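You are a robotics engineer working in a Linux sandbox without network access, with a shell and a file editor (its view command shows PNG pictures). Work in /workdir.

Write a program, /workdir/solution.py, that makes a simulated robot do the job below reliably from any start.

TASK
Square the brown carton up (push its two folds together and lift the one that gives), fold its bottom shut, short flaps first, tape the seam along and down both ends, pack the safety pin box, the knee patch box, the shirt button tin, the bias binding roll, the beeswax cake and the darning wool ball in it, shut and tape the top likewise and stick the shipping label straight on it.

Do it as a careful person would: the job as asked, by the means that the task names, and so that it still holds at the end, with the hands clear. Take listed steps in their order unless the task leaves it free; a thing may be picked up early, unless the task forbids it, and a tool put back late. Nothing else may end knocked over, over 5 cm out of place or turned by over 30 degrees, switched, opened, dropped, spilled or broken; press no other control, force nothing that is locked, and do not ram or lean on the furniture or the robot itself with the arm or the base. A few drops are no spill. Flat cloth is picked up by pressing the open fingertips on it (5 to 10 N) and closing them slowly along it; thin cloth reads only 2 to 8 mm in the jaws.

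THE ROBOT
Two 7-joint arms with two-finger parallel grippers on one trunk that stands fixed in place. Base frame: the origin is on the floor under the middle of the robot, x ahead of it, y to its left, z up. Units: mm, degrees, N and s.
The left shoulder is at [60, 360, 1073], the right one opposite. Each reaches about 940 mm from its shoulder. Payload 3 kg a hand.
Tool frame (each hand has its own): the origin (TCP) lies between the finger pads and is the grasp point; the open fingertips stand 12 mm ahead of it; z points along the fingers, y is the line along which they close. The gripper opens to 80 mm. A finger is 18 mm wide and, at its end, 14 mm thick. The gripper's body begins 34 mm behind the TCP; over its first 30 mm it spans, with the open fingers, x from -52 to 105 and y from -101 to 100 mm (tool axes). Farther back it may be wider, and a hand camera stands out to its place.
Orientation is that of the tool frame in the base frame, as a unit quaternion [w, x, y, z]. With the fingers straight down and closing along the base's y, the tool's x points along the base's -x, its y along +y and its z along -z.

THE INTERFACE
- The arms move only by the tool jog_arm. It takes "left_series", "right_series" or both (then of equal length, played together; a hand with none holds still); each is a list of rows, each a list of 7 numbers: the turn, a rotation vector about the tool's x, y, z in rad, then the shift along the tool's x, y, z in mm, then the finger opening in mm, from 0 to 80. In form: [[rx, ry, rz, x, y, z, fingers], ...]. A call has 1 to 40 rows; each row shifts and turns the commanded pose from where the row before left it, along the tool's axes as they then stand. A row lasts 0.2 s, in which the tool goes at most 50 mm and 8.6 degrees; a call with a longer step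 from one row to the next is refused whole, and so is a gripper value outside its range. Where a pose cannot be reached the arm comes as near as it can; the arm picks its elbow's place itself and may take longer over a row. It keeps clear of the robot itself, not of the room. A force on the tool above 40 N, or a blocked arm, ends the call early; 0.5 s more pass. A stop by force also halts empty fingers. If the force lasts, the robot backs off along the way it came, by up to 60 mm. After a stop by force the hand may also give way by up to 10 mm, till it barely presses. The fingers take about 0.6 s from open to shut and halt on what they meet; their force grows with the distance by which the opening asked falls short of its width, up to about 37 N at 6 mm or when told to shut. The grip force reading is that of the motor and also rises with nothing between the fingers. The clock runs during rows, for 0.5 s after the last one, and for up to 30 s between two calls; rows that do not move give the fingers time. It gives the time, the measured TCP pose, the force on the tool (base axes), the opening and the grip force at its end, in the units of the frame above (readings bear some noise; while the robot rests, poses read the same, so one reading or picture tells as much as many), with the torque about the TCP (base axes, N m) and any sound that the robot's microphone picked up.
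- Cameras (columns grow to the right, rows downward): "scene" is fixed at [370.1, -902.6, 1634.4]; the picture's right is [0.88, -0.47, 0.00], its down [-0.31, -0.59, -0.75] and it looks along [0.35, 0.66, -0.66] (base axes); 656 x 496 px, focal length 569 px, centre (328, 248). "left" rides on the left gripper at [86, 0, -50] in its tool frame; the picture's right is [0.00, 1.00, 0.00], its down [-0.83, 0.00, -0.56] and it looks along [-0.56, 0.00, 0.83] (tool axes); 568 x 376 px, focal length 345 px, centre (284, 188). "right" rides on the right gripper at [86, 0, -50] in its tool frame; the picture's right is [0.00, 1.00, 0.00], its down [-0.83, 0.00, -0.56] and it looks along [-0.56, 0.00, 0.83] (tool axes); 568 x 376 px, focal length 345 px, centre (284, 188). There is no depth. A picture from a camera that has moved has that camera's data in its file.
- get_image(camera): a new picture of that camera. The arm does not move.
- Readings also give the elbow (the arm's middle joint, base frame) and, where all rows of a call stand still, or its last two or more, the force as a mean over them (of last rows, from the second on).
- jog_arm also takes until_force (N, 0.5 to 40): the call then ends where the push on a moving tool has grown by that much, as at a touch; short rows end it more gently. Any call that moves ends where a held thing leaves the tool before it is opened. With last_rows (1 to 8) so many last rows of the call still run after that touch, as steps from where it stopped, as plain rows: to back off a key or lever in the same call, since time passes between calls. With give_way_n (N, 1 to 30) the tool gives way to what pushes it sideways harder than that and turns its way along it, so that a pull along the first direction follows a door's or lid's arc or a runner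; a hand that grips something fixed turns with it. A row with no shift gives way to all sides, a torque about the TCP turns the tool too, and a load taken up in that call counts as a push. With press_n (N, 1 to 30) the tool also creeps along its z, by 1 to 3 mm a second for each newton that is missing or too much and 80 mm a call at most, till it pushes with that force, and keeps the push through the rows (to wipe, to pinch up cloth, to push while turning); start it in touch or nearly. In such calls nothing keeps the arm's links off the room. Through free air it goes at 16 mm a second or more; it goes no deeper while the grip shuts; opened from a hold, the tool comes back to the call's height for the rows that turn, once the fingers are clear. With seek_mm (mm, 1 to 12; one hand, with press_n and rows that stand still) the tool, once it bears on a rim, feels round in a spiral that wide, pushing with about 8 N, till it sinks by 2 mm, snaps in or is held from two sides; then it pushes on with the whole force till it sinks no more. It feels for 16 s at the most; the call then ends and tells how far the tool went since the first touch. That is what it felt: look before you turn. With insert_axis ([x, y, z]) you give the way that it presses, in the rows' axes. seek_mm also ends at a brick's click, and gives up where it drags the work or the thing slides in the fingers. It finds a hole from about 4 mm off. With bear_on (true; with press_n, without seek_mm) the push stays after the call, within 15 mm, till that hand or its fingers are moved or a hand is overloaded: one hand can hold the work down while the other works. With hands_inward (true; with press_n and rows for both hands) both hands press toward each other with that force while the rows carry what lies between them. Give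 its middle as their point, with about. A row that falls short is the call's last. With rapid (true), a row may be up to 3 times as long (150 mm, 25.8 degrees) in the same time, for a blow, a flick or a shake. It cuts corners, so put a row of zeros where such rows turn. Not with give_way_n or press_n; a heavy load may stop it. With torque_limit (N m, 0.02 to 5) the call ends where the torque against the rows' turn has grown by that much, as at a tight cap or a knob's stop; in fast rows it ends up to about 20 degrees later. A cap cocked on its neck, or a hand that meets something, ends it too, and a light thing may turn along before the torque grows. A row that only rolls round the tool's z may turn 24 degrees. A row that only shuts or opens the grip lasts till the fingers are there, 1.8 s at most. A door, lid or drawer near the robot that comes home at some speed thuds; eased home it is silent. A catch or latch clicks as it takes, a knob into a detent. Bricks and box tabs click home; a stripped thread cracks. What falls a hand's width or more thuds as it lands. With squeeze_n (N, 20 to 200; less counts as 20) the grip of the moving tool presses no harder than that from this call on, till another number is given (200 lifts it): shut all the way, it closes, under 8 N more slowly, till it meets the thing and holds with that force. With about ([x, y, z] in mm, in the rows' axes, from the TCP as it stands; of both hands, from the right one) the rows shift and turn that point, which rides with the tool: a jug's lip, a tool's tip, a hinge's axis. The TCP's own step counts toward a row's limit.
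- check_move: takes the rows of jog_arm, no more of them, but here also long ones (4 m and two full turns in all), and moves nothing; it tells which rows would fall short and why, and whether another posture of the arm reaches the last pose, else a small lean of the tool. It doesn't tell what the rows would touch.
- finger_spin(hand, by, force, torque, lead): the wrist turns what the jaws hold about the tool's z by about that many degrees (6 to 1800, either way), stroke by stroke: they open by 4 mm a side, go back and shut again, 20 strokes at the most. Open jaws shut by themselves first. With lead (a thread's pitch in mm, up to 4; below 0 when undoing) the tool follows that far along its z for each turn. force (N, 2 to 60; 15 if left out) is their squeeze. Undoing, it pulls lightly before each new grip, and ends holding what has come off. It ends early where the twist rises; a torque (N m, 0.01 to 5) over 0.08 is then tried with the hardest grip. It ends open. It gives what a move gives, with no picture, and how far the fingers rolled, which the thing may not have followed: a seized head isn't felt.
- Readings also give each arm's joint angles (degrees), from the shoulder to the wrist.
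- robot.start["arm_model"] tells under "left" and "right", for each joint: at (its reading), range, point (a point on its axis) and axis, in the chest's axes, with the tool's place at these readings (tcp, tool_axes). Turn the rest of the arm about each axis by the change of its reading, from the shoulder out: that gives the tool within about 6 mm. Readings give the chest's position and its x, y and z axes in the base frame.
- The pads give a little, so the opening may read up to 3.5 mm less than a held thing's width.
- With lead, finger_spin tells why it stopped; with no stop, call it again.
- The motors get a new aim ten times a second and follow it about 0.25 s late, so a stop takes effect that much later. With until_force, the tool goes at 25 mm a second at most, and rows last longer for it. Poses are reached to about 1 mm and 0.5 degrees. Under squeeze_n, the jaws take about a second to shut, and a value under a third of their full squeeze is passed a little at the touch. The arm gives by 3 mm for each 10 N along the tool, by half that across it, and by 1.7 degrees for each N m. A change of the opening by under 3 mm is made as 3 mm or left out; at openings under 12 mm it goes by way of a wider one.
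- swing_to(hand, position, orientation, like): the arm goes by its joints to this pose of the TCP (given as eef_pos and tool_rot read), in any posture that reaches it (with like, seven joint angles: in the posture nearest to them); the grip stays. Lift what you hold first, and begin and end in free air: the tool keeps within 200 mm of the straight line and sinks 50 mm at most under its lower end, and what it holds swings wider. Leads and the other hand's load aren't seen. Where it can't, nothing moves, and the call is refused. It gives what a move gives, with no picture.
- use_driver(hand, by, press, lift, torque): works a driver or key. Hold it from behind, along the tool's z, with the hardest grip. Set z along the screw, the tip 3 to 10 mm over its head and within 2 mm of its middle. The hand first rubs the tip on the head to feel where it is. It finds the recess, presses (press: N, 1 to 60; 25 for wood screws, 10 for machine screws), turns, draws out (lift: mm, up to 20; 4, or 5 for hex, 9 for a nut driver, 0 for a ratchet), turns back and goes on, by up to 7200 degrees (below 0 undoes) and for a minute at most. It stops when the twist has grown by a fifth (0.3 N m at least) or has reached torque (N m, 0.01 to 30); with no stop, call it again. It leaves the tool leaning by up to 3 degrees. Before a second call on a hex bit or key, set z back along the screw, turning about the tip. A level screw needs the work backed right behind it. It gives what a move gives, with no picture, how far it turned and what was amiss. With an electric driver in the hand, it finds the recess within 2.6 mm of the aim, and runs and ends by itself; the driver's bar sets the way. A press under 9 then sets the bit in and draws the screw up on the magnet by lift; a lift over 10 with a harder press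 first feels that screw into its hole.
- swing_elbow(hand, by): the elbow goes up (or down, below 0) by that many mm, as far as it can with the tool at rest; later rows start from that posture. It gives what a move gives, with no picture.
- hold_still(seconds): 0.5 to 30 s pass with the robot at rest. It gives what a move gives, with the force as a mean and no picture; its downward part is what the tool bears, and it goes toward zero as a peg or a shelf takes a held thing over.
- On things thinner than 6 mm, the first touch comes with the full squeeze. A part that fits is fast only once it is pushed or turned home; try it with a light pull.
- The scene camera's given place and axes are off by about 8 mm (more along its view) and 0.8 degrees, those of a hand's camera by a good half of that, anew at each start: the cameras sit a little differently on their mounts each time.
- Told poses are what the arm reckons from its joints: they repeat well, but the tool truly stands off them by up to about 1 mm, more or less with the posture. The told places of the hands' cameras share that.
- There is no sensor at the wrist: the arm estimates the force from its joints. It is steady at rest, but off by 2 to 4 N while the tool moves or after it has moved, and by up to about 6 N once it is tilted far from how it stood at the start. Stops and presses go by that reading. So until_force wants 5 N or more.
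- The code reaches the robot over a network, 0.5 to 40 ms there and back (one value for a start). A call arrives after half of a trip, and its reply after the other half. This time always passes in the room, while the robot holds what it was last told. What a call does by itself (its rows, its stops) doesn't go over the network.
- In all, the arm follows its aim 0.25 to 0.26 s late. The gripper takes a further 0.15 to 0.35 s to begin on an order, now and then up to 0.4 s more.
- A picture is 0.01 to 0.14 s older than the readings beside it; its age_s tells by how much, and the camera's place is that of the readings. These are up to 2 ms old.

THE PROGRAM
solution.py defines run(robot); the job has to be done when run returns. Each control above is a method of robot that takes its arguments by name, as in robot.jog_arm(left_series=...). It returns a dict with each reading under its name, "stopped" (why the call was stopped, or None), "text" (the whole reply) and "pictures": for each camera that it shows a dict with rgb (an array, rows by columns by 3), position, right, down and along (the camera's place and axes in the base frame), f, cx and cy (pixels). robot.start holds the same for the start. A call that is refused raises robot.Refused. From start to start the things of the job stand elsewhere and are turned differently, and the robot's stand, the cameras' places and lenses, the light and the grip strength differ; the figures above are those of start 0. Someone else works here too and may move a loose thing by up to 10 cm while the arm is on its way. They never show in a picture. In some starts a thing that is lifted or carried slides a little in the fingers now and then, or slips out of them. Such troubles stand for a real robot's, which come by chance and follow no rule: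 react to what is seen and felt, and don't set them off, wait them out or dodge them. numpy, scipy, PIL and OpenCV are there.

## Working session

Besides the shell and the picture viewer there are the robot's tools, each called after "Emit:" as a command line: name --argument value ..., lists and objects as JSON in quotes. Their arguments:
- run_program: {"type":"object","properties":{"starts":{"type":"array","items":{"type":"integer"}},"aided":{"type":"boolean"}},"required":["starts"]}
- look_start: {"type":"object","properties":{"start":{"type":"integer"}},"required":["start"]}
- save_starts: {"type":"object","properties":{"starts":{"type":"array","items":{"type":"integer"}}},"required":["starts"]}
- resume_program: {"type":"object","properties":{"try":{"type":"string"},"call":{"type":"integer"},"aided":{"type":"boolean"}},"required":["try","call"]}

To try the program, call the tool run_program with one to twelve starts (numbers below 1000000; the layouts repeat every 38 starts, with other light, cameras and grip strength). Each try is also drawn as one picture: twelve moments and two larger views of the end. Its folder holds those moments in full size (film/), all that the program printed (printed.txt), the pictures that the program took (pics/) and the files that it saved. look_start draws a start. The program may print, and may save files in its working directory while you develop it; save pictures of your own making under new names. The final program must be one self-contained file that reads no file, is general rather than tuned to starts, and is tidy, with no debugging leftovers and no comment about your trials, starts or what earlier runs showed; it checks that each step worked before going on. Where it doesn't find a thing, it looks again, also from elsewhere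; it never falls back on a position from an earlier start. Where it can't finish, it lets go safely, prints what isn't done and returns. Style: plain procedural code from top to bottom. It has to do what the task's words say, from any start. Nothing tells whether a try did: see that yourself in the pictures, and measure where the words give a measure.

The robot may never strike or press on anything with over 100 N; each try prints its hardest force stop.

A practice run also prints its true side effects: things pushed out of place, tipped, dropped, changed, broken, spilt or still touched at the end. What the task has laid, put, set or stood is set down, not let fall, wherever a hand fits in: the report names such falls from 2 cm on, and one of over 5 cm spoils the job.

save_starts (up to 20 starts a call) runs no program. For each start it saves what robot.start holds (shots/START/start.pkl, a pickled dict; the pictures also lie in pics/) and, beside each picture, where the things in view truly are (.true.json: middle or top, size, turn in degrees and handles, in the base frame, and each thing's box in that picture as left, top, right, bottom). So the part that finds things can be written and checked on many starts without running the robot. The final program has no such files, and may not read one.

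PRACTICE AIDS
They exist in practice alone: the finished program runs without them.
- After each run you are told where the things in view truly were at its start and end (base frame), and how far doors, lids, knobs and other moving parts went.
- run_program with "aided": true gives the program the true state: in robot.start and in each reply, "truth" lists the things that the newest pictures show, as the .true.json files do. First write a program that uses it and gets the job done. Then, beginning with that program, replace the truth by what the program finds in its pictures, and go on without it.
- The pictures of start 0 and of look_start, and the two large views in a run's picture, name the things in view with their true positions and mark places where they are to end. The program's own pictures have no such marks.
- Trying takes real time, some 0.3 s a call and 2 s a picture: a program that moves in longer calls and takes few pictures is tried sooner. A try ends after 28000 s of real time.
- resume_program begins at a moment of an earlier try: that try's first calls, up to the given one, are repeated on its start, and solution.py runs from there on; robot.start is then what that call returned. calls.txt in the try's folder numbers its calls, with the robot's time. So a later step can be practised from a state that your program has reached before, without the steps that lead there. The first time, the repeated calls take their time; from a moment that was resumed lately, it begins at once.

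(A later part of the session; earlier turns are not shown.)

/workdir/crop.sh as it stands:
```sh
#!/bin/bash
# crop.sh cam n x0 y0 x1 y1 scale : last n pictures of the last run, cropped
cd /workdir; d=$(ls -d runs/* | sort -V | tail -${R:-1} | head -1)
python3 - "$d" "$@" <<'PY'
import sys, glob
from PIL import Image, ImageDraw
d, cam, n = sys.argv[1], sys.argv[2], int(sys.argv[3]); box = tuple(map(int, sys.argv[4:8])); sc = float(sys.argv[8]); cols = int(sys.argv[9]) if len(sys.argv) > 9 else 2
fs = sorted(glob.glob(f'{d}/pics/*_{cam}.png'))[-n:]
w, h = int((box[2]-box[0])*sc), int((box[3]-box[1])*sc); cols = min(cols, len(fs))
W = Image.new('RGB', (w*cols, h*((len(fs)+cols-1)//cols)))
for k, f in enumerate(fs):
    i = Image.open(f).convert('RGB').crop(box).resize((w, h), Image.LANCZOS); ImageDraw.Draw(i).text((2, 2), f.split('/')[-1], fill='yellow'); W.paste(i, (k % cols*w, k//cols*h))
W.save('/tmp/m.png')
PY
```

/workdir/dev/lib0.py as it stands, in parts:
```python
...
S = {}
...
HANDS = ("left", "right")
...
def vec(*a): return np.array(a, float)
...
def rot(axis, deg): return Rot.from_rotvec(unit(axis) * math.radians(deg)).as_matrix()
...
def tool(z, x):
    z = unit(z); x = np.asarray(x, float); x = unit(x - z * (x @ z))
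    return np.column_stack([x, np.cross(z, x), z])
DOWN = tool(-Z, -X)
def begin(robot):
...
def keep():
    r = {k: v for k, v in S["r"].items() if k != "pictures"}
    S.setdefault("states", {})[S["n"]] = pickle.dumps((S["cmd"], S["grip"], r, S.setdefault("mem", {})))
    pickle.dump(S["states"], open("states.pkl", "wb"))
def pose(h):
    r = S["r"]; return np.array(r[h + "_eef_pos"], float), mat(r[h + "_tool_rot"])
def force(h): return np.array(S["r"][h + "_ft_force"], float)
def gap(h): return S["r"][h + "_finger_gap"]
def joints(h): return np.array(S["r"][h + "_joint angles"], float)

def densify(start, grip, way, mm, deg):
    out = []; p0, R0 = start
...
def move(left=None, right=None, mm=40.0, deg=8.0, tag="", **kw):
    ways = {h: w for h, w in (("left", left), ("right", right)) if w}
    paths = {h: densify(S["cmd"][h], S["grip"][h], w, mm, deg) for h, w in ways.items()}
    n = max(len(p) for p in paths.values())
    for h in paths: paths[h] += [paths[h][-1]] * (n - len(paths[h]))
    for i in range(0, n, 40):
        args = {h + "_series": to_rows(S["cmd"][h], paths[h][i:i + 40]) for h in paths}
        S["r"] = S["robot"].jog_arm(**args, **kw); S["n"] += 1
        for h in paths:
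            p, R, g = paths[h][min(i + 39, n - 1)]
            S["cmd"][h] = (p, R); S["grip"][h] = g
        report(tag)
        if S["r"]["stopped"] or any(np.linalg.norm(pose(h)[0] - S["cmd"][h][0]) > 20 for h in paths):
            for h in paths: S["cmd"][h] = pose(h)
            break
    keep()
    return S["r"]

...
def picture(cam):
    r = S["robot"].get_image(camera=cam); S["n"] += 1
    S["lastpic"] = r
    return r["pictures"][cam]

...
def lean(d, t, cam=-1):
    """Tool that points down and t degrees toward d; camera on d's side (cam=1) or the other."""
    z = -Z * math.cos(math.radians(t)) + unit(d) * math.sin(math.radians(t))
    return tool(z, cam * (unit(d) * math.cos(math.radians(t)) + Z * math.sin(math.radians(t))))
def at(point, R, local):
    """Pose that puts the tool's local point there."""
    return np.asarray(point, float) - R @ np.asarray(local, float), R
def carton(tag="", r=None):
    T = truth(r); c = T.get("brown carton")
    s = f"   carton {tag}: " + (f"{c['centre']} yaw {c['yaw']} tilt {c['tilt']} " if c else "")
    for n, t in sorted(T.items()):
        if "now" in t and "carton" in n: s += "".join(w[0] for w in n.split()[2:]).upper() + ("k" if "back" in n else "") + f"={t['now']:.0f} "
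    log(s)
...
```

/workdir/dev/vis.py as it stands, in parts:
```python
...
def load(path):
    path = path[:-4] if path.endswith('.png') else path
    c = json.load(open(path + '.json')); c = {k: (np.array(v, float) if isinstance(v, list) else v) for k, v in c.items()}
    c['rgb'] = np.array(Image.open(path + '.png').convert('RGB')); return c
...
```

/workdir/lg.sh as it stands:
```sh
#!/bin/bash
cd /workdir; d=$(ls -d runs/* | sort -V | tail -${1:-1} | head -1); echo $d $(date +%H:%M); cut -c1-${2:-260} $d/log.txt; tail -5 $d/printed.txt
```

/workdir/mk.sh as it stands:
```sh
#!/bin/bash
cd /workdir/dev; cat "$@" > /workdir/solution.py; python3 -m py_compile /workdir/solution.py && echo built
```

View /tmp/m.png

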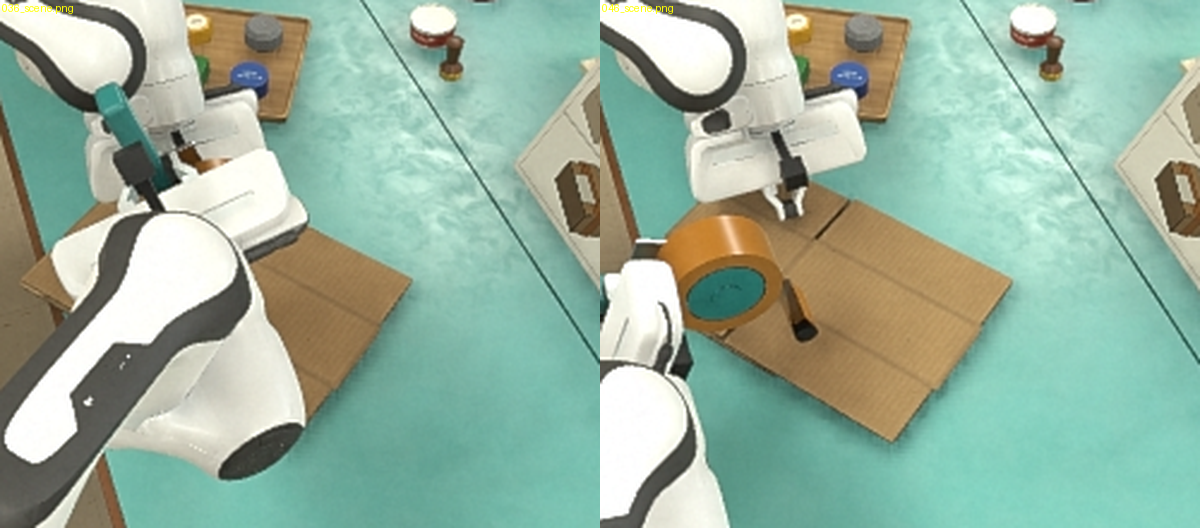

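```bash
cd /workdir; python3 - <<'EOF'
import re
s=open('dev/lib0.py').read()
s=s.replace('''        if S["r"]["stopped"] or any(np.linalg.norm(pose(h)[0] - S["cmd"][h][0]) > 20 for h in paths):
            for h in paths: S["cmd"][h] = pose(h)
            break''','''        if S["r"]["stopped"]:
            for h in HANDS: S["cmd"][h] = pose(h)
            break
        if "out of reach" in S["r"]["text"]:
            for h in paths: S["cmd"][h] = pose(h)
            break''')
s+='''
def sind(a): return math.sin(math.radians(a))
def cosd(a): return math.cos(math.radians(a))
def on_flap(hinge, inward, r, phi, R, local=(0, 0, 12), extra=0.0):
    m = -inward * cosd(phi) + Z * sind(phi)
    p = hinge + (inward * sind(phi) + Z * cosd(phi)) * r + m * (3.5 + extra + 9 * abs(R[:, 0] @ m))
    return at(p, R, local)
def look_truth(tag=""):
    picture("scene"); carton(tag, S["lastpic"])
'''
open('dev/lib0.py','w').write(s)
EOF
cat > dev/e16.py <<'EOF'
RESUME = ("014_start8", 33)
def run(robot):
    begin(robot)
    C = vec(650, -10, 1043.5); e = X; l = Y
    B = lambda a, b, h: C + e * a + l * b + Z * h
    move(right=[(vec(450, -250, 1200), DOWN)])
    move(left=[(vec(560, 70, 1113),), (B(-110 + 111 + 47, 77, 69.5), tool(-Z, X) @ rot(Z, -0.1)), (B(48, 77, 66.5),)], mm=10, deg=4); carton()
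    def W(th, o, h, t=0, g=80):
        a = rot(Z, th) @ -e; out = np.cross(a, Z)
        return (*at(B(-110, 75, h) + a * 75 + out * o, lean(-out, t), vec(0, 0, 12)), g)
    move(right=[W(32, 45, 110), W(32, 45, 55)])
    move(right=[W(th, 12, 55) for th in range(36, 91, 6)], mm=8); carton("square")
    move(right=[W(90, 0, 55), W(90, -12, 52, 20), W(90, -15, 50, 58)], mm=5); carton()
    move(right=[W(90, -17, 30, 58, 60), W(90, -17, 9, 58, 60)], mm=5); carton("near flap")
    move(left=[(None, None, 30), (None, None, 30), (None, None, 30), (B(48, 77, 130),)]); carton()
    RL = lean(-l, 5)
    far = lambda r, phi: (*on_flap(B(110, 42, 0), -e, r, phi, RL, vec(0, 0, 12) + RL.T @ e * 40), 80)
    move(left=[(far(60, -10)[0] + Z * 60, RL, 80), far(60, -10)])
    move(left=[far(60 + phi / 10, phi) for phi in range(0, 91, 10)], mm=6); carton("far flap")
    look_truth()
    move(right=[W(90, -10, 20, 58, 60), W(90, 40, 40, 58, 60)], mm=10); carton("right off")
    RR = lean(l, 50)
    side = lambda r, phi: (*on_flap(B(0, -75.25, 4), l, r, phi, RR), 40)
    move(right=[(B(-190, -60, 60), lean(e + l * 0.5, 50)), (B(-130, -170, 70), RR, 40), (B(0, -150, 70), RR), side(62, -15)])
    move(right=[side(62 - max(0, phi - 30) / 2.5, phi) for phi in range(0, 91, 10)], mm=6); carton("right long")
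    move(right=[(S["cmd"]["right"][0] - Z * 3,)]); look_truth()
    move(left=[(S["cmd"]["left"][0] + Z * 110,)], mm=15); carton("left out")
    RL = lean(-l, 50)
    side = lambda r, phi: (*on_flap(B(0, 75.25, 4), -l, r, phi, RL), 40)
    move(left=[(B(0, 150, 120), RL, 40), side(62, -15)])
    move(left=[side(62 - max(0, phi - 30) / 2.5, phi) for phi in range(0, 91, 10)], mm=6); carton("left long")
    look_truth()
    move(left=[(B(0, 60, 80), RL)], right=[(B(0, -60, 80), RR)], mm=8); look_truth("free")
    move(right=[(B(0, -250, 150), DOWN, 80)])
    move(left=[(B(-75, 0, 110), DOWN, 80), (B(-75, 0, 55), DOWN, 80)])
    move(left=[(B(-75, 0, 35), DOWN, 70), (B(-75, 0, 19.5), DOWN, 40)], mm=3); look_truth("held")
    picture("left")
EOF
./mk.sh lib0.py e16.py
```

```text
built
```

Emit:
resume_program --try "014_start8" --call 33 --aided true

```text
start 8: the program ran to its end; ended at 117 s after 26 calls; force stops 5, the hardest at 53 N; side effects: kit box front bottom is still touched; picture: runs/020_start8/film.png
truly, at the start (base frame, mm): brown carton middle [655.0, 56.0, 882.0], turned -54.0 degrees; safety pin box middle [681.0, 374.0, 896.0], turned -27.0 degrees; brown carton inside top [623.0, 33.0, 958.0], turned -54.0 degrees; knee patch box middle [760.0, 327.0, 898.0], turned -35.0 degrees; shirt button tin middle [839.0, 280.0, 897.0], turned -27.0 degrees; bias binding roll middle [728.0, 453.0, 899.0], turned -35.0 degrees; beeswax cake middle [807.0, 406.0, 896.0], turned -27.0 degrees; darning wool ball middle [886.0, 359.0, 901.0], turned -35.0 degrees; shipping label middle [669.0, -505.0, 955.0], turned -89.0 degrees; brown carton back bottom flap middle [675.0, -115.0, 891.0], turned to 0.0 degrees (shut 90.0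, open 0.0); brown carton front bottom flap middle [587.0, 7.0, 882.0], turned to 0.0 degrees (shut 90.0, open 0.0); brown carton left bottom flap middle [570.0, 37.0, 888.0], turned to 0.0 degrees (shut 90.0, open 0.0); brown carton back wall middle [743.0, -65.0, 891.0], turned to 178.0 degrees (shut 90.0, open 0.0); brown carton left wall middle [635.0, 84.0, 888.0], turned to 2.0 degrees (shut 90.0, open 0.0); teal tape gun middle [729.0, -338.0, 909.0], turned 7.0 degrees; brown carton back top flap middle [811.0, -16.0, 891.0], turned to 0.0 degrees (shut 90.0, open 0.0)
truly, at the end (base frame, mm): brown carton middle [573.0, 4.0, 1001.0], turned -131.0 degrees; brown carton inside top [631.0, -47.0, 1041.0], turned -131.0 degrees; knee patch box middle [760.0, 327.0, 898.0], turned -35.0 degrees; shirt button tin middle [839.0, 280.0, 897.0], turned -27.0 degrees; bias binding roll middle [728.0, 453.0, 899.0], turned -35.0 degrees; darning wool ball middle [886.0, 359.0, 901.0], turned -35.0 degrees; shipping label middle [669.0, -505.0, 955.0], turned -89.0 degrees; brown carton front bottom flap middle [570.0, 6.0, 1085.0], turned to -6.0 degrees (shut 90.0, open 0.0); brown carton left bottom flap middle [675.0, 12.0, 1070.0], turned to 44.3 degrees (shut 90.0, open 0.0); brown carton right bottom flap middle [570.0, -122.0, 1070.0], turned to 45.8 degrees (shut 90.0, open 0.0); brown carton back bottom flap middle [687.0, -126.0, 1080.0], turned to -30.0 degrees (shut 90.0, open 0.0); brown carton left wall middle [696.0, 29.0, 1001.0], turned to 80.7 degrees (shut 90.0, open 0.0); brown carton right wall middle [549.0, -140.0, 1001.0], turned to 80.7 degrees (shut 90.0, open 0.0); brown carton back wall middle [672.0, -114.0, 1001.0], turned to 99.3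 degrees (shut 90.0, open 0.0); brown carton front top flap middle [575.0, 2.0, 918.0], turned to 4.5 degrees (shut 90.0, open 0.0); brown carton left top flap middle [697.0, 30.0, 921.0], turned to -1.3 degrees (shut 90.0, open 0.0)
truly, parts that move: brown carton back bottom flap turns from 90 (shut) to 0 (open) degrees: 0 at the start, -70.2 to 1.2 on the way, -30 at the end; brown carton front bottom flap turns from 90 (shut) to 0 (open) degrees: 0 at the start, -13.8 to 5.1 on the way, -6 at the end; brown carton left bottom flap turns from 90 (shut) to 0 (open) degrees: 0 at the start, 0 to 79.1 on the way, 44.3 at the end; brown carton back wall turns from 90 (shut) to 0 (open) degrees: 178 at the start, 83.3 to 178 on the way, 99.3 at the end; brown carton left wall turns from 90 (shut) to 0 (open) degrees: 2 at the start, 2 to 96.7 on the way, 80.7 at the end; brown carton back top flap turns from 90 (shut) to 0 (open) degrees: 0 at the start, -8.9 to 11.9 on the way, 2.7 at the end; brown carton right bottom flap turns from 90 (shut) to 0 (open) degrees: -0 at the start, -1.3 to 79.2 on the way, 45.8 at the end; brown carton left top flap turns from 90 (shut) to 0 (open) degrees: -1.4 at the start, -3.6 to -1.3 on the way, -1.3 at the end
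```

```bash
cd /workdir; ./lg.sh 1 300 | sed 's/[A-Z]*TF[k]*=-*[01] //g'; ./crop.sh scene 5 130 80 430 340 1.6 3
```

```text
runs/020_start8 22:07
[34]  t=59 |l 561,70,1110.4 e=0.9/0.4 F=0.2,0.6,-0.4 g=3.2 |r 450,-250,1198.6 e=1.5/0.3 F=-0.2,0.5,-1.4 g=0.0
[35]  t=65 |l 699,67,1110.9 e=1.4/0.5 F=0.2,2.3,0.4 g=3.2 |r 450,-250,1198.6 e=1.5/0.2 F=-0.5,0.4,-2.6 g=0.0
   carton : [651.0, 67.0, 1002.0] yaw -180.0 tilt 90 BBFk=-1 BWk=145 FBF=-0 LBF=0 LW=35 RBF=-0 RW=35 
[36]  t=67 |l 699,68,1111.0 e=1.4/0.5 F=-1.3,0.6,0.2 g=3.2 |r 451,-15,1174.0 e=100.8/14.4 F=-0.2,1.3,-1.2 g=79.8 <right hand out of reach, approached as far as the arm can: row 7 (row 7: the arm would meet the other arm; short by 39.0 mm and 7.0 degrees)>
[37]  t=70 |l 700,70,1111.1 e=3.8/0.6 F=0.8,2.3,1.9 g=3.2 |r 466,27,1131.9 e=75.0/52.6 F=-1.8,-0.3,1.7 g=79.5 <stopped in row 12 (right hand): the force on the tool passed its limit at 53 N (the readings are from after the stop)>
   carton square: [653.0, 70.0, 1002.0] yaw 180.0 tilt 89 BBFk=1 BWk=145 FBF=1 FTF=2 LBF=0 LW=35 RBF=-1 RW=35 
[38]  t=71 |l 701,71,1110.3 e=1.7/0.8 F=1.3,3.7,0.6 g=3.5 |r 484,17,1130.6 e=73.0/69.3 F=-6.2,-5.5,12.3 g=79.0 <right hand out of reach, approached as far as the arm can: row 6 (row 6: the arm would meet the other arm; short by 5.0 mm and 3.0 degrees)>
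   carton : [653.0, 74.0, 1002.0] yaw 178.0 tilt 89 BBFk=-1 BWk=130 FBF=2 FTF=9 LBF=0 LTF=-4 LW=50 RBF=4 RW=50 
[39]  t=76 |l 698,70,1113.0 e=2.8/1.9 F=-0.9,3.4,2.0 g=5.0 |r 545,-14,1078.5 e=20.1/4.5 F=0.4,-1.3,8.0 g=60.5 <stopped in row 22 (right hand): the force on the tool passed its limit at 45 N (the readings are from after the stop)>
   carton near flap: [651.0, 80.0, 1004.0] yaw 171.0 tilt 91 BBFk=-52 BTFk=4 BWk=104 FBF=-0 FTF=3 LBF=0 LW=76 RBF=71 RW=76 
[40]  t=78 |l 698,68,1172.1 e=1.6/1.2 F=-0.8,0.8,-1.9 g=30.0 |r 545,-13,1078.1 e=0.8/0.5 F=0.1,-0.3,7.2 g=60.2
   carton : [649.0, 83.0, 1009.0] yaw 171.0 tilt 93 BBFk=-51 BWk=103 FBF=0 FTF=3 LBF=0 LW=77 RBF=72 RW=77 
[41]  t=82 |l 735,34,1112.6 e=1.8/1.1 F=0.3,0.7,0.4 g=80.0 |r 545,-13,1077.5 e=1.3/0.8 F=0.6,-0.4,6.0 g=60.0
[42]  t=86 |l 653,32,1065.7 e=6.3/1.6 F=-0.3,2.2,9.8 g=80.0 |r 544,-12,1076.3 e=3.0/1.0 F=-1.4,0.4,2.3 g=60.0
   carton far flap: [604.0, 81.0, 1001.0] yaw 172.0 tilt 91 BBFk=-48 BWk=88 FBF=-0 FTF=3 LBF=65 LW=92 RBF=76 RW=92 
   carton : [604.0, 81.0, 1001.0] yaw 172.0 tilt 91 BBFk=-48 BTFk=12 BWk=88 FBF=-0 FTF=3 LBF=65 LW=92 RBF=76 RW=92 
[44]  t=88 |l 653,33,1064.9 e=5.6/1.6 F=0.1,3.0,9.1 g=80.0 |r 490,-9,1086.1 e=3.9/1.3 F=1.0,0.1,-1.9 g=60.0
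   carton right off: [604.0, 74.0, 1001.0] yaw 176.0 tilt 90 BBFk=-27 BTFk=4 BWk=93 FBF=-0 LBF=67 LW=87 RBF=43 RW=87 
[45]  t=93 |l 654,32,1065.6 e=6.6/2.2 F=3.1,-1.6,9.8 g=80.0 |r 653,-121,1105.5 e=7.3/1.2 F=-0.3,0.1,1.6 g=39.8
[46]  t=98 |l 652,32,1063.5 e=4.0/1.3 F=-1.9,2.3,8.4 g=79.8 |r 652,-55,1064.9 e=2.7/1.1 F=6.3,-0.9,8.4 g=39.5
   carton right long: [589.0, 70.0, 998.0] yaw -151.0 tilt 89 BBFk=-69 BTFk=-5 BWk=90 FBF=-0 FTF=18 LBF=78 LW=90 RBF=77 RW=90 
[47]  t=99 |l 652,32,1063.5 e=4.0/1.3 F=-1.1,2.1,8.3 g=79.8 |r 653,-56,1063.0 e=3.2/1.3 F=4.0,-2.1,12.6 g=39.8
   carton : [589.0, 70.0, 998.0] yaw -151.0 tilt 89 BBFk=-70 BTFk=-5 BWk=90 FBF=-0 FTF=18 LBF=78 LW=90 RBF=79 RW=90 
[49]  t=101 |l 652,32,1168.5 e=2.1/0.9 F=-0.3,1.6,0.0 g=80.0 |r 652,-55,1062.7 e=2.7/1.1 F=2.6,-1.5,11.8 g=39.5
   carton left out: [588.0, 72.0, 1001.0] yaw -151.0 tilt 90 BBFk=-69 BTFk=-8 BWk=90 FBF=-4 FTF=9 LBF=45 LW=90 RBF=79 RW=90 
[50]  t=103 |l 653,106,1127.1 e=16.1/1.4 F=5.1,10.9,30.7 g=40.8 |r 652,-54,1062.9 e=2.7/1.1 F=5.3,0.8,9.8 g=39.5
[51]  t=105 |l 657,83,1128.7 e=79.0/0.8 F=0.6,6.7,2.6 g=40.5 |r 658,-69,1066.1 e=15.1/1.8 F=0.2,-3.2,6.5 g=40.0 <stopped in row 9 (left hand): the force on the tool passed its limit at 40 N (the readings are from after the stop)>
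   carton left long: [590.0, 53.0, 1002.0] yaw -151.0 tilt 90 BBFk=-64 BTFk=5 BWk=89 FBF=5 FTF=4 LBF=45 LW=91 RBF=77 RW=91 
   carton : [590.0, 53.0, 1002.0] yaw -151.0 tilt 90 BBFk=-64 BTFk=5 BWk=89 FBF=5 LBF=45 LW=92 RBF=77 RW=91 
[53]  t=108 |l 651,50,1126.7 e=3.3/0.3 F=0.0,5.9,13.3 g=40.2 |r 650,-69,1120.3 e=3.5/1.1 F=2.0,-0.7,-1.0 g=40.0
   carton free: [590.0, 19.0, 1001.0] yaw -149.0 tilt 90 BBFk=-26 BTFk=4 BWk=89 FBF=4 LBF=45 LW=91 RBF=67 RW=91 
[55]  t=111 |l 651,50,1126.7 e=3.3/0.4 F=1.6,5.1,12.6 g=40.2 |r 648,-259,1187.5 e=6.3/0.8 F=-0.6,1.1,-1.3 g=80.0
[56]  t=114 |l 576,-12,1134.4 e=36.0/0.9 F=-0.2,1.1,1.1 g=80.0 |r 649,-259,1187.7 e=5.9/0.8 F=-0.3,-0.5,-2.7 g=80.0 <stopped in row 15 (left hand): the force on the tool passed its limit at 47 N (the readings are from after the stop)>
[57]  t=117 |l 576,-11,1132.8 e=69.8/3.0 F=-2.7,-0.6,3.0 g=70.0 |r 649,-259,1187.8 e=0.5/0.0 F=0.2,-0.2,-3.1 g=80.0 <stopped in row 10 (left hand): the force on the tool passed its limit at 43 N (the readings are from after the stop)>
   carton held: [573.0, 4.0, 1001.0] yaw -131.0 tilt 90 BBFk=-30 BTFk=3 BWk=99 FBF=-6 FTF=4 LBF=44 LW=81 RBF=46 RW=81 
```

View /tmp/m.png

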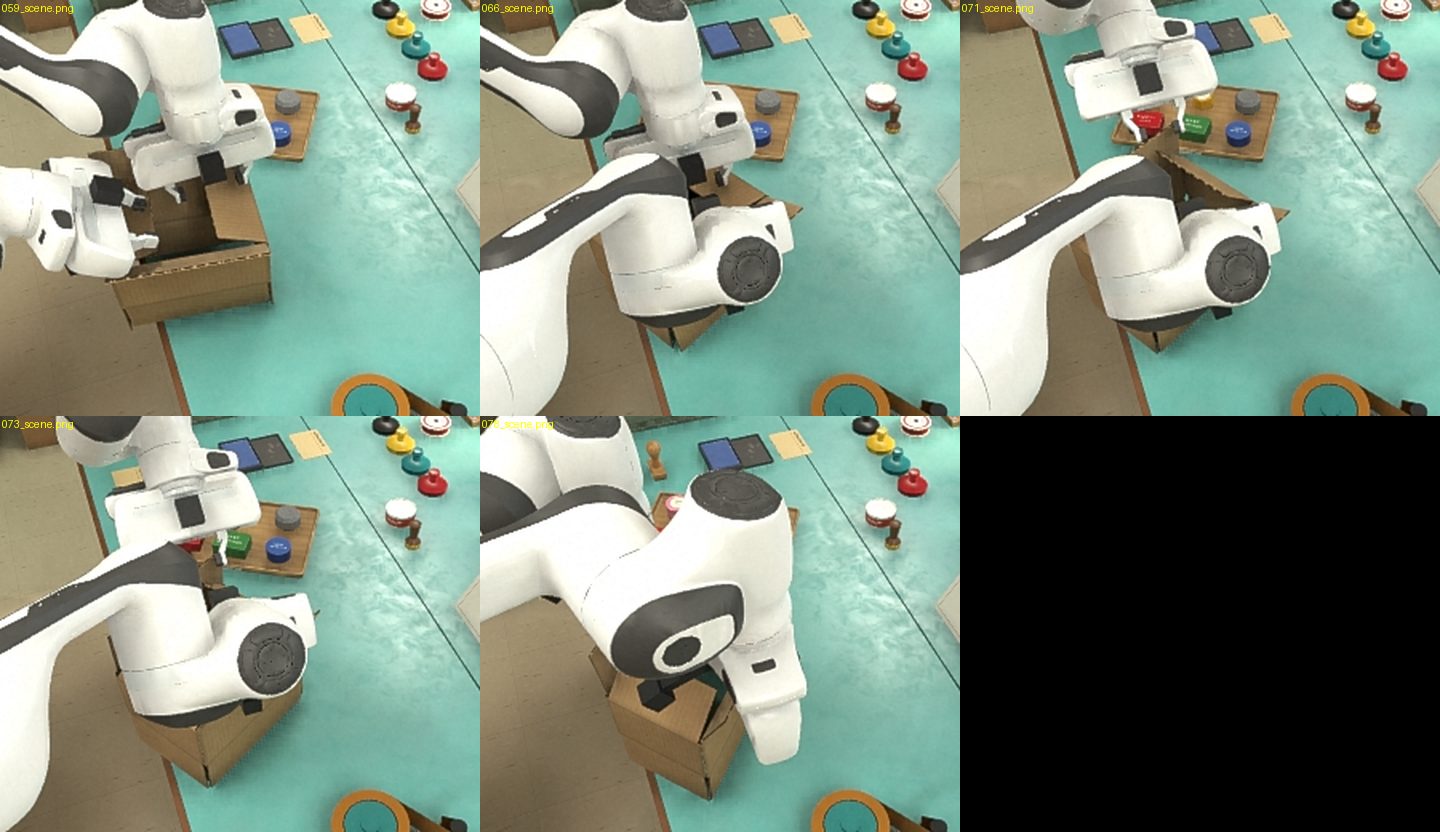

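```bash
cd /workdir; cat > dev/layouts.py <<'EOF'
import json, glob, numpy as np, math
def things(s):
    T = {}
    for f in sorted(glob.glob(f'/workdir/shots/{s}/pics/*.true.json')):
        for t in json.load(open(f))['things']: T.setdefault(t['name'], t)
    return T
def rect(c, size, yaw):
    u = np.array([math.cos(math.radians(yaw)), math.sin(math.radians(yaw))]); w = np.array([-u[1], u[0]])
    return np.array([np.array(c[:2]) + u*a*size[0]/2 + w*b*size[1]/2 for a, b in ((-1,-1),(1,-1),(1,1),(-1,1))])
ITEMS = ["safety pin box", "knee patch box", "shirt button tin", "bias binding roll", "beeswax cake", "darning wool ball"]
if __name__ == '__main__':
    import cv2
    W = np.full((5*250, 8*200, 3), 255, np.uint8)
    for s in range(38):
        T = things(s); ox, oy = s % 8 * 200, s // 8 * 250
        px = lambda P: np.array([[ox + 100 - (p[1]+50)/7, oy + 200 - (p[0]-300)/7*1.0] for p in P]).astype(np.int32)
        c = T.get('brown carton')
        if c:
            u = np.array([math.cos(math.radians(c['yaw'])), math.sin(math.radians(c['yaw']))])
            cv2.polylines(W, [px(rect(np.array(c['centre'][:2]) + 75*u, (370, 242), c['yaw']))], True, (30, 80, 160), 1)
        for n, col in (('teal tape gun', (128,128,0)), ('order tray', (0,120,255)), ('shipping label', (0,0,0))) + tuple((i, (0,0,255)) for i in ITEMS):
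            if n in T: cv2.polylines(W, [px(rect(T[n]['centre'], T[n]['size'], T[n]['yaw']))], True, col, 1)
        for y in (360, -360): cv2.circle(W, tuple(px([(60, y)])[0]), 3, (0,0,0), -1)
        cv2.circle(W, tuple(px([(660, 0)])[0]), 2, (255,0,0), -1)
        cv2.putText(W, str(s), (ox+5, oy+100), 0, 0.5, (0,0,0))
        g = T.get('teal tape gun'); lb = T.get('shipping label')
        its = np.array([T[i]['centre'] for i in ITEMS if i in T])
        print(s, c and (c['centre'][:2], c['yaw']), 'gun', g and (g['centre'][:2], g['yaw']), 'label', lb and (lb['centre'][:2], lb['yaw']), 'items', len(its), its[:, :2].min(0), its[:, :2].max(0))
    cv2.imwrite('/tmp/m.png', W[60:])
EOF
python3 dev/layouts.py | sed 's/\.0//g'
```

```text
0 ([670, -89], -70) gun None label ([648, -592], -83) items 6 [651. 140.] [836. 234.]
1 ([646, -92], -75) gun ([651, -435], 2) label ([610, -585], -111) items 6 [709. 130.] [913. 278.]
2 ([535, -10], -90) gun None label ([484, -510], -90) items 6 [464. 221.] [666. 363.]
3 ([714, 76], -80) gun ([751, -334], -5) label ([722, -508], -102) items 6 [687. 302.] [891. 448.]
4 ([672, -91], -97) gun None label ([621, -604], -68) items 6 [698. 182.] [798. 369.]
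5 ([625, -128], -106) gun None label ([574, -632], -103) items 6 [614.  95.] [805. 294.]
6 ([658, 21], -81) gun None label ([691, -504], -88) items 6 [661. 230.] [857. 348.]
7 ([685, -10], -90) gun ([710, -369], 0) label ([634, -510], -90) items 6 [720. 239.] [918. 363.]
8 ([655, 56], -54) gun ([729, -338], 7) label ([669, -505], -89) items 6 [681. 280.] [886. 453.]
9 ([550, -35], 30) gun ([546, -435], -3) label ([506, -598], -120) items 6 [518. 239.] [711. 350.]
10 None gun None label ([559, -489], -72) items 6 [522. 237.] [723. 372.]
11 ([731, 75], -90) gun ([701, -276], -1) label ([604, -435], -89) items 6 [601. 341.] [798. 461.]
12 None gun None label ([589, -507], -67) items 6 [579. 231.] [774. 426.]
13 ([554, 33], -63) gun None label ([582, -505], -111) items 6 [604. 243.] [808. 421.]
14 ([535, 40], -90) gun None label ([484, -460], -90) items 6 [463. 239.] [647. 331.]
15 ([578, 26], -72) gun ([596, -318], -4) label ([567, -488], -97) items 6 [563. 261.] [685. 458.]
16 ([604, -55], -28) gun None label ([585, -606], -65) items 6 [560. 210.] [765. 364.]
17 ([690, -13], -60) gun None label ([687, -560], -73) items 6 [640. 224.] [839. 352.]
18 ([595, -21], -54) gun ([647, -373], 5) label ([577, -530], -103) items 6 [615. 223.] [820. 377.]
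19 ([625, -80], -104) gun None label ([541, -574], -93) items 6 [667. 162.] [871. 309.]
20 ([635, -60], -90) gun None label ([584, -560], -90) items 6 [665. 138.] [791. 336.]
21 ([685, -110], -90) gun None label ([634, -610], -90) items 6 [671. 124.] [874. 267.]
22 None gun ([621, -479], 4) label ([510, -637], -111) items 6 [596. 119.] [798. 305.]
23 ([605, 81], -79) gun ([629, -293], -3) label ([488, -450], -84) items 6 [601. 285.] [798. 406.]
24 ([680, 0], -74) gun None label ([670, -535], -91) items 6 [621. 251.] [827. 414.]
25 None gun None label ([542, -578], -92) items 6 [584. 170.] [776. 282.]
26 ([703, -57], -80) gun ([710, -419], 0) label None items 6 [746. 197.] [945. 324.]
27 ([685, -60], -90) gun None label ([634, -560], -90) items 6 [756. 138.] [884. 336.]
28 ([708, -118], -69) gun None label ([625, -626], -78) items 6 [736. 146.] [935. 273.]
29 ([645, 76], -78) gun ([715, -270], -1) label ([600, -431], -111) items 6 [663. 308.] [857. 424.]
30 ([589, -96], -88) gun ([623, -423], -4) label ([485, -593], -92) items 6 [521. 208.] [710. 309.]
31 ([635, -110], -90) gun None label ([584, -610], -90) items 6 [666.  85.] [768. 275.]
32 ([585, 40], -90) gun None label ([534, -460], -90) items 6 [500. 327.] [701. 462.]
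33 None gun ([566, -326], -9) label ([462, -503], -103) items 6 [498. 321.] [696. 446.]
34 ([707, -126], -100) gun ([774, -470], 1) label ([641, -643], -74) items 6 [653.  89.] [840. 187.]
35 ([650, 2], -89) gun None label ([543, -463], -87) items 6 [548. 256.] [641. 441.]
36 ([535, 40], -90) gun None label ([484, -460], -90) items 6 [472. 252.] [670. 375.]
37 ([735, -60], -90) gun None label ([684, -560], -90) items 6 [831. 188.] [929. 375.]
```

View /tmp/m.png

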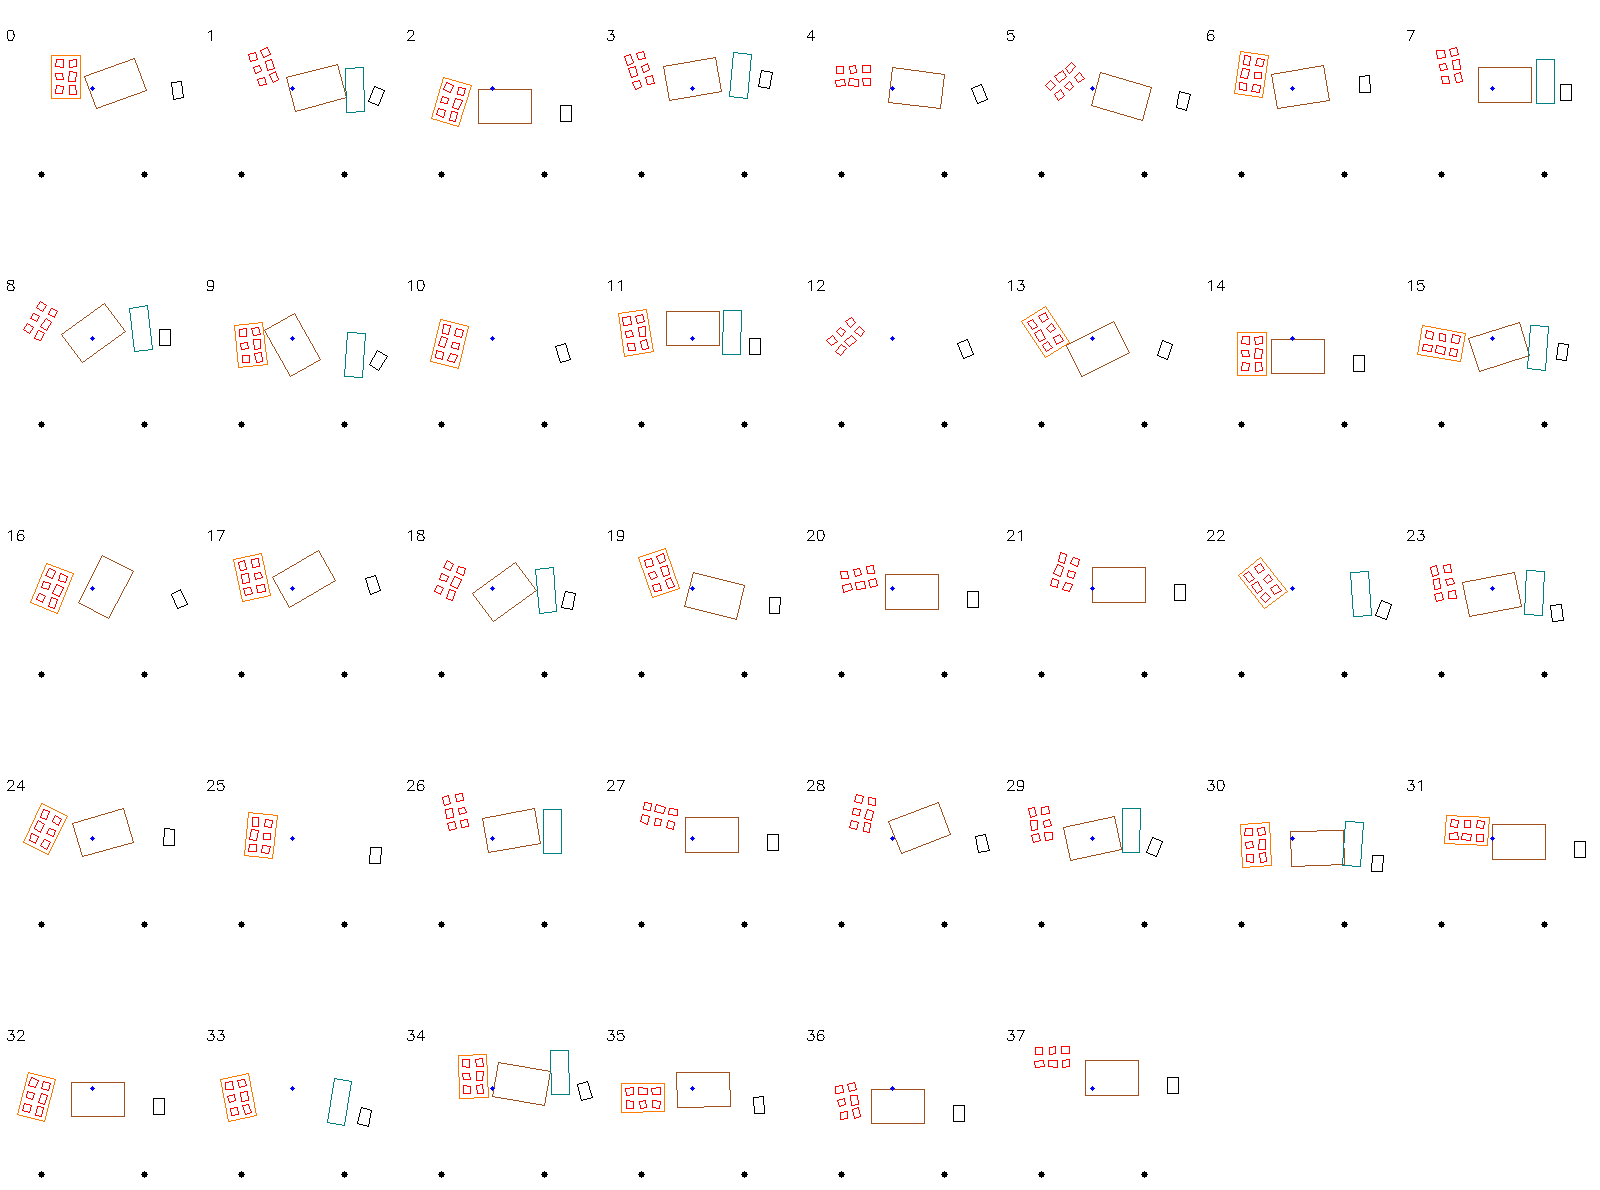

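```bash
cd /workdir; python3 - <<'EOF'
s=open('dev/lib0.py').read()
s=s.replace('''    keep()
    return S["r"]

def swing''','''    keep()
    if S.get("strict", True) and (("until_force" not in kw and S["r"]["stopped"]) or "out of reach" in S["r"]["text"]):
        carton("abort"); picture("scene"); raise SystemExit
    return S["r"]

def swing''')
open('dev/lib0.py','w').write(s)
EOF
cat > dev/e17.py <<'EOF'
RESUME = ("014_start8", 33)
def run(robot):
    try: go(robot)
    except SystemExit: pass
def go(robot):
    begin(robot)
    C = vec(638, 22, 1043.5); e = Y; l = X
    B = lambda a, b, h: C + e * a + l * b + Z * h
    def W(th, o, h, t=0, g=80):
        a = rot(Z, th) @ -e; out = np.cross(a, Z)
        return (*at(B(-110, -75, h) + a * 75 + out * o, lean(-out, t), vec(0, 0, 12)), g)
    move(right=[W(32, 45, 110), W(32, 45, 55)])
    move(right=[W(th, 12, 55) for th in range(36, 91, 6)], mm=8); carton("square")
    move(right=[W(90, 0, 55), W(90, -12, 52, 20), W(90, -15, 50, 58)], mm=5); carton()
    move(right=[W(90, -17, 30, 58, 60), W(90, -17, 9, 58, 60)], mm=5); carton("near flap")
    move(left=[(None, None, 30), (None, None, 30), (None, None, 30), (B(48, -77, 130),)]); carton()
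    RL = lean(-l, 5)
    far = lambda r, phi: (*on_flap(B(110, 42, 0), -e, r, phi, RL, vec(0, 0, 12) + RL.T @ e * 40), 80)
    move(left=[(far(60, -10)[0] + Z * 60, RL, 80), far(60, -10)])
    for a in (0, 30, 60):
        move(left=[far(60 + phi / 10, phi) for phi in range(a, a + 31, 10)], mm=6); carton("far flap")
    look_truth()
    move(right=[W(90, -10, 20, 58, 60), W(90, 40, 40, 58, 60)], mm=10); carton("right off")
    RR = lean(l, 50)
    side = lambda r, phi: (*on_flap(B(0, -75.25, 4), l, r, phi, RR), 40)
    move(right=[(B(-190, -90, 70), lean(e + l, 45)), (B(-130, -130, 70), RR, 40), side(62, -15)])
    for a in (0, 30, 60):
        move(right=[side(62 - max(0, phi - 30) / 2.5, phi) for phi in range(a, a + 31, 10)], mm=6); carton("right long")
    move(right=[(S["cmd"]["right"][0] - Z * 3,)]); look_truth()
    move(left=[(S["cmd"]["left"][0] + Z * 100,)], mm=15); carton("left out")
    RL = lean(-l, 10)
    side = lambda r, phi: (*on_flap(B(0, 75.25, 4), -l, r, phi, RL), 40)
    move(left=[(B(0, 105, 110), RL, 40), side(62, -15)])
    for a in (0, 30, 60):
        move(left=[side(62 - max(0, phi - 30) / 2.5, phi) for phi in range(a, a + 31, 10)], mm=6); carton("left long")
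    look_truth()
    move(left=[(B(0, 60, 80), RL)], right=[(B(0, -60, 80), RR)], mm=8); look_truth("free")
    move(right=[(B(-300, -100, 150), DOWN, 80)])
    RL = tool(-Z, e)
    move(left=[(B(75, 0, 110), RL, 80), (B(75, 0, 55), RL, 80)])
    move(left=[(B(75, 0, 35), RL, 70), (B(75, 0, 19.5), RL, 40)], mm=3); look_truth("held")
    picture("left")
EOF
./mk.sh lib0.py e17.py
```

```text
built
```

Emit:
resume_program --try "014_start8" --call 33 --aided true

```text
start 8: the program ran to its end; ended at 98 s after 20 calls; force stops 0; side effects: none; picture: runs/021_start8/film.png
truly, at the start (base frame, mm): brown carton middle [655.0, 56.0, 882.0], turned -54.0 degrees; safety pin box middle [681.0, 374.0, 896.0], turned -27.0 degrees; brown carton inside top [623.0, 33.0, 958.0], turned -54.0 degrees; knee patch box middle [760.0, 327.0, 898.0], turned -35.0 degrees; shirt button tin middle [839.0, 280.0, 897.0], turned -27.0 degrees; bias binding roll middle [728.0, 453.0, 899.0], turned -35.0 degrees; beeswax cake middle [807.0, 406.0, 896.0], turned -27.0 degrees; darning wool ball middle [886.0, 359.0, 901.0], turned -35.0 degrees; shipping label middle [669.0, -505.0, 955.0], turned -89.0 degrees; brown carton back bottom flap middle [675.0, -115.0, 891.0], turned to 0.0 degrees (shut 90.0, open 0.0); brown carton front bottom flap middle [587.0, 7.0, 882.0], turned to 0.0 degrees (shut 90.0, open 0.0); brown carton left bottom flap middle [570.0, 37.0, 888.0], turned to 0.0 degrees (shut 90.0, open 0.0); brown carton back wall middle [743.0, -65.0, 891.0], turned to 178.0 degrees (shut 90.0, open 0.0); brown carton left wall middle [635.0, 84.0, 888.0], turned to 2.0 degrees (shut 90.0, open 0.0); teal tape gun middle [729.0, -338.0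, 909.0], turned 7.0 degrees; brown carton back top flap middle [811.0, -16.0, 891.0], turned to 0.0 degrees (shut 90.0, open 0.0)
truly, at the end (base frame, mm): brown carton middle [608.0, 27.0, 1001.0], turned -90.0 degrees; safety pin box middle [681.0, 374.0, 896.0], turned -27.0 degrees; brown carton inside top [685.0, 27.0, 1041.0], turned -90.0 degrees; knee patch box middle [760.0, 327.0, 898.0], turned -35.0 degrees; shirt button tin middle [839.0, 280.0, 897.0], turned -27.0 degrees; bias binding roll middle [728.0, 453.0, 899.0], turned -35.0 degrees; darning wool ball middle [886.0, 359.0, 901.0], turned -35.0 degrees; shipping label middle [669.0, -505.0, 955.0], turned -89.0 degrees; brown carton front bottom flap middle [608.0, 27.0, 1085.0], turned to -0.1 degrees (shut 90.0, open 0.0); brown carton back bottom flap middle [761.0, 19.0, 1085.0], turned to 0.2 degrees (shut 90.0, open 0.0); brown carton left bottom flap middle [683.0, 102.0, 1063.0], turned to 59.0 degrees (shut 90.0, open 0.0); brown carton right bottom flap middle [686.0, -58.0, 1066.0], turned to 53.0 degrees (shut 90.0, open 0.0); brown carton front top flap middle [609.0, 27.0, 918.0], turned to 1.0 degrees (shut 90.0, open 0.0); brown carton right wall middle [685.0, -89.0, 1001.0], turned to 86.9 degrees (shut 90.0, open 0.0); brown carton left wall middle [685.0, 135.0, 1001.0], turned to 86.9 degrees (shut 90.0, open 0.0); brown carton back wall middle [762.0, 19.0, 1001.0], turned to 93.1 degrees (shut 90.0, open 0.0)
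truly, parts that move: brown carton back bottom flap turns from 90 (shut) to 0 (open) degrees: 0 at the start, -2.1 to 0.9 on the way, 0.2 at the end; brown carton front bottom flap turns from 90 (shut) to 0 (open) degrees: 0 at the start, -1.5 to 9.6 on the way, -0.1 at the end; brown carton left bottom flap turns from 90 (shut) to 0 (open) degrees: 0 at the start, 0 to 89.9 on the way, 59 at the end; brown carton back wall turns from 90 (shut) to 0 (open) degrees: 178 at the start, 90.3 to 178 on the way, 93.1 at the end; brown carton left wall turns from 90 (shut) to 0 (open) degrees: 2 at the start, 2 to 89.7 on the way, 86.9 at the end; brown carton back top flap turns from 90 (shut) to 0 (open) degrees: 0 at the start, 0 to 14.6 on the way, 14.6 at the end; brown carton right bottom flap turns from 90 (shut) to 0 (open) degrees: -0 at the start, -0 to 89.6 on the way, 53 at the end; brown carton left top flap turns from 90 (shut) to 0 (open) degrees: -1.4 at the start, -1.4 to -1.3 on the way, -1.3 at the end
```

```bash
cd /workdir; ./lg.sh 1 300 | sed 's/[A-Z]*TF[k]*=-*[01] //g'
```

```text
runs/021_start8 22:09
[34]  t=60 |l 560,70,1110.6 e=0.9/0.4 F=-0.9,0.7,1.2 g=3.2 |r 564,-176,1110.0 e=0.6/0.3 F=-1.1,0.5,-1.2 g=79.8
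[35]  t=63 |l 561,71,1110.6 e=1.1/0.4 F=-1.2,1.9,-0.6 g=3.2 |r 637,-100,1109.7 e=1.3/0.3 F=-0.7,-2.1,-2.7 g=79.8
   carton square: [561.0, 22.0, 1002.0] yaw -90.0 tilt 90 BBFk=-1 BWk=93 FBF=-0 LBF=0 LW=87 RBF=5 RW=87 
[36]  t=66 |l 561,71,1110.3 e=1.6/0.4 F=-2.3,4.5,0.4 g=3.2 |r 638,-84,1100.4 e=1.0/0.4 F=1.7,-2.3,2.0 g=79.8
   carton : [561.0, 23.0, 1002.0] yaw -89.0 tilt 90 BBFk=-1 BWk=90 FBF=-0 LBF=0 LW=90 RBF=21 RW=90 
[37]  t=69 |l 560,71,1110.5 e=0.9/0.3 F=-0.4,1.3,-1.2 g=3.2 |r 637,-80,1064.7 e=6.1/1.0 F=2.3,1.2,13.1 g=60.0
   carton near flap: [561.0, 22.0, 1002.0] yaw -89.0 tilt 90 BBFk=-1 BWk=91 FBF=-0 LBF=0 LW=89 RBF=69 RW=89 
[38]  t=71 |l 562,71,1174.3 e=1.3/0.3 F=-0.3,0.9,-0.8 g=30.2 |r 637,-79,1064.9 e=6.5/1.0 F=2.0,1.9,13.0 g=60.0
   carton : [556.0, 23.0, 1001.0] yaw -87.0 tilt 90 BBFk=-2 BWk=93 FBF=0 LBF=0 LW=87 RBF=70 RW=87 
[39]  t=74 |l 681,106,1115.1 e=1.3/0.2 F=-1.1,0.4,0.8 g=80.0 |r 637,-79,1064.9 e=6.5/1.0 F=2.2,1.8,12.8 g=60.0
[40]  t=76 |l 682,66,1113.6 e=2.9/0.4 F=-0.9,5.4,3.2 g=80.0 |r 637,-81,1064.1 e=5.3/0.9 F=1.7,-1.4,12.1 g=60.0
   carton far flap: [557.0, 21.0, 1003.0] yaw -87.0 tilt 90 BBFk=-2 BWk=93 FBF=0 LBF=25 LW=87 RBF=73 RW=87 
[41]  t=78 |l 682,38,1094.2 e=2.9/0.4 F=0.0,4.9,0.6 g=80.0 |r 637,-81,1064.0 e=5.2/0.9 F=2.4,-1.5,11.7 g=60.0
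   carton far flap: [557.0, 21.0, 1003.0] yaw -87.0 tilt 90 BBFk=-2 BWk=93 FBF=-0 LBF=57 LW=87 RBF=74 RW=87 
[42]  t=80 |l 682,24,1066.4 e=6.9/0.5 F=1.2,4.1,7.0 g=79.8 |r 636,-80,1060.9 e=2.7/0.8 F=1.4,0.1,5.9 g=60.0
   carton far flap: [558.0, 22.0, 1001.0] yaw -88.0 tilt 90 BBFk=-2 BWk=93 FBF=-2 LBF=83 LW=87 RBF=83 RW=87 
   carton : [558.0, 22.0, 1001.0] yaw -88.0 tilt 90 BBFk=-2 BWk=93 FBF=-2 LBF=83 LW=87 RBF=83 RW=87 
[44]  t=82 |l 682,24,1064.8 e=5.3/0.5 F=0.5,3.9,5.8 g=79.8 |r 636,-139,1088.9 e=1.8/0.2 F=2.7,1.5,-0.5 g=60.0
   carton right off: [558.0, 21.0, 1001.0] yaw -88.0 tilt 90 BBFk=-2 BWk=93 FBF=-2 LBF=84 LW=87 RBF=84 RW=87 
[45]  t=87 |l 682,23,1063.9 e=4.2/0.4 F=0.3,1.8,4.5 g=80.0 |r 526,22,1113.0 e=1.6/0.2 F=-0.1,0.4,-2.5 g=40.2
[46]  t=90 |l 683,23,1064.1 e=4.6/0.4 F=4.4,0.6,4.5 g=80.0 |r 577,22,1112.6 e=3.2/0.3 F=-4.6,0.5,-1.1 g=40.2
   carton right long: [576.0, 22.0, 1015.0] yaw -89.0 tilt 96 BBFk=-1 BTFk=4 BWk=93 FBF=10 LBF=88 LW=87 RBF=88 RW=87 
[47]  t=92 |l 683,23,1064.4 e=5.1/0.4 F=5.5,0.9,4.9 g=80.0 |r 590,23,1087.5 e=3.8/0.3 F=-6.5,1.2,-1.2 g=40.2
   carton right long: [594.0, 24.0, 1021.0] yaw -89.0 tilt 99 BBFk=-1 BTFk=10 BWk=93 FBF=7 LBF=90 LW=87 RBF=90 RW=87 
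[48]  t=94 |l 683,23,1064.3 e=4.9/0.5 F=4.2,1.2,5.0 g=80.0 |r 589,23,1067.1 e=2.9/0.3 F=-6.5,0.1,0.0 g=40.2
   carton right long: [598.0, 25.0, 1020.0] yaw -89.0 tilt 99 BBFk=1 BTFk=13 BWk=93 FBF=2 LBF=90 LW=87 RBF=90 RW=87 
[49]  t=94 |l 682,23,1064.0 e=4.4/0.5 F=2.3,1.0,3.4 g=80.0 |r 589,23,1064.9 e=3.5/0.3 F=-4.7,0.2,1.1 g=40.2
   carton : [598.0, 25.0, 1018.0] yaw -90.0 tilt 98 BBFk=1 BTFk=15 BWk=93 FBF=2 LBF=89 LW=87 RBF=89 RW=87 
[51]  t=96 |l 682,23,1160.7 e=1.2/0.4 F=-0.3,2.4,-1.1 g=80.0 |r 591,22,1063.2 e=1.1/0.1 F=-1.1,2.0,-2.0 g=40.2
   carton left out: [608.0, 27.0, 1001.0] yaw -90.0 tilt 90 BBFk=0 BWk=93 FBF=-0 LBF=59 LW=87 RBF=53 RW=87 
[52]  t=98 |l 697,23,1158.8 e=63.2/3.8 F=-0.5,0.3,0.4 g=40.0 |r 590,22,1063.3 e=1.4/0.1 F=-0.4,1.1,-2.7 g=40.2 <left hand out of reach, approached as far as the arm can: row 1 (row 1: the arm is stretched; short by 16.0 mm and 1.0 degrees)>
   carton abort: [608.0, 27.0, 1001.0] yaw -90.0 tilt 90 BBFk=0 BWk=93 FBF=-0 LBF=59 LW=87 RBF=53 RW=87 
```

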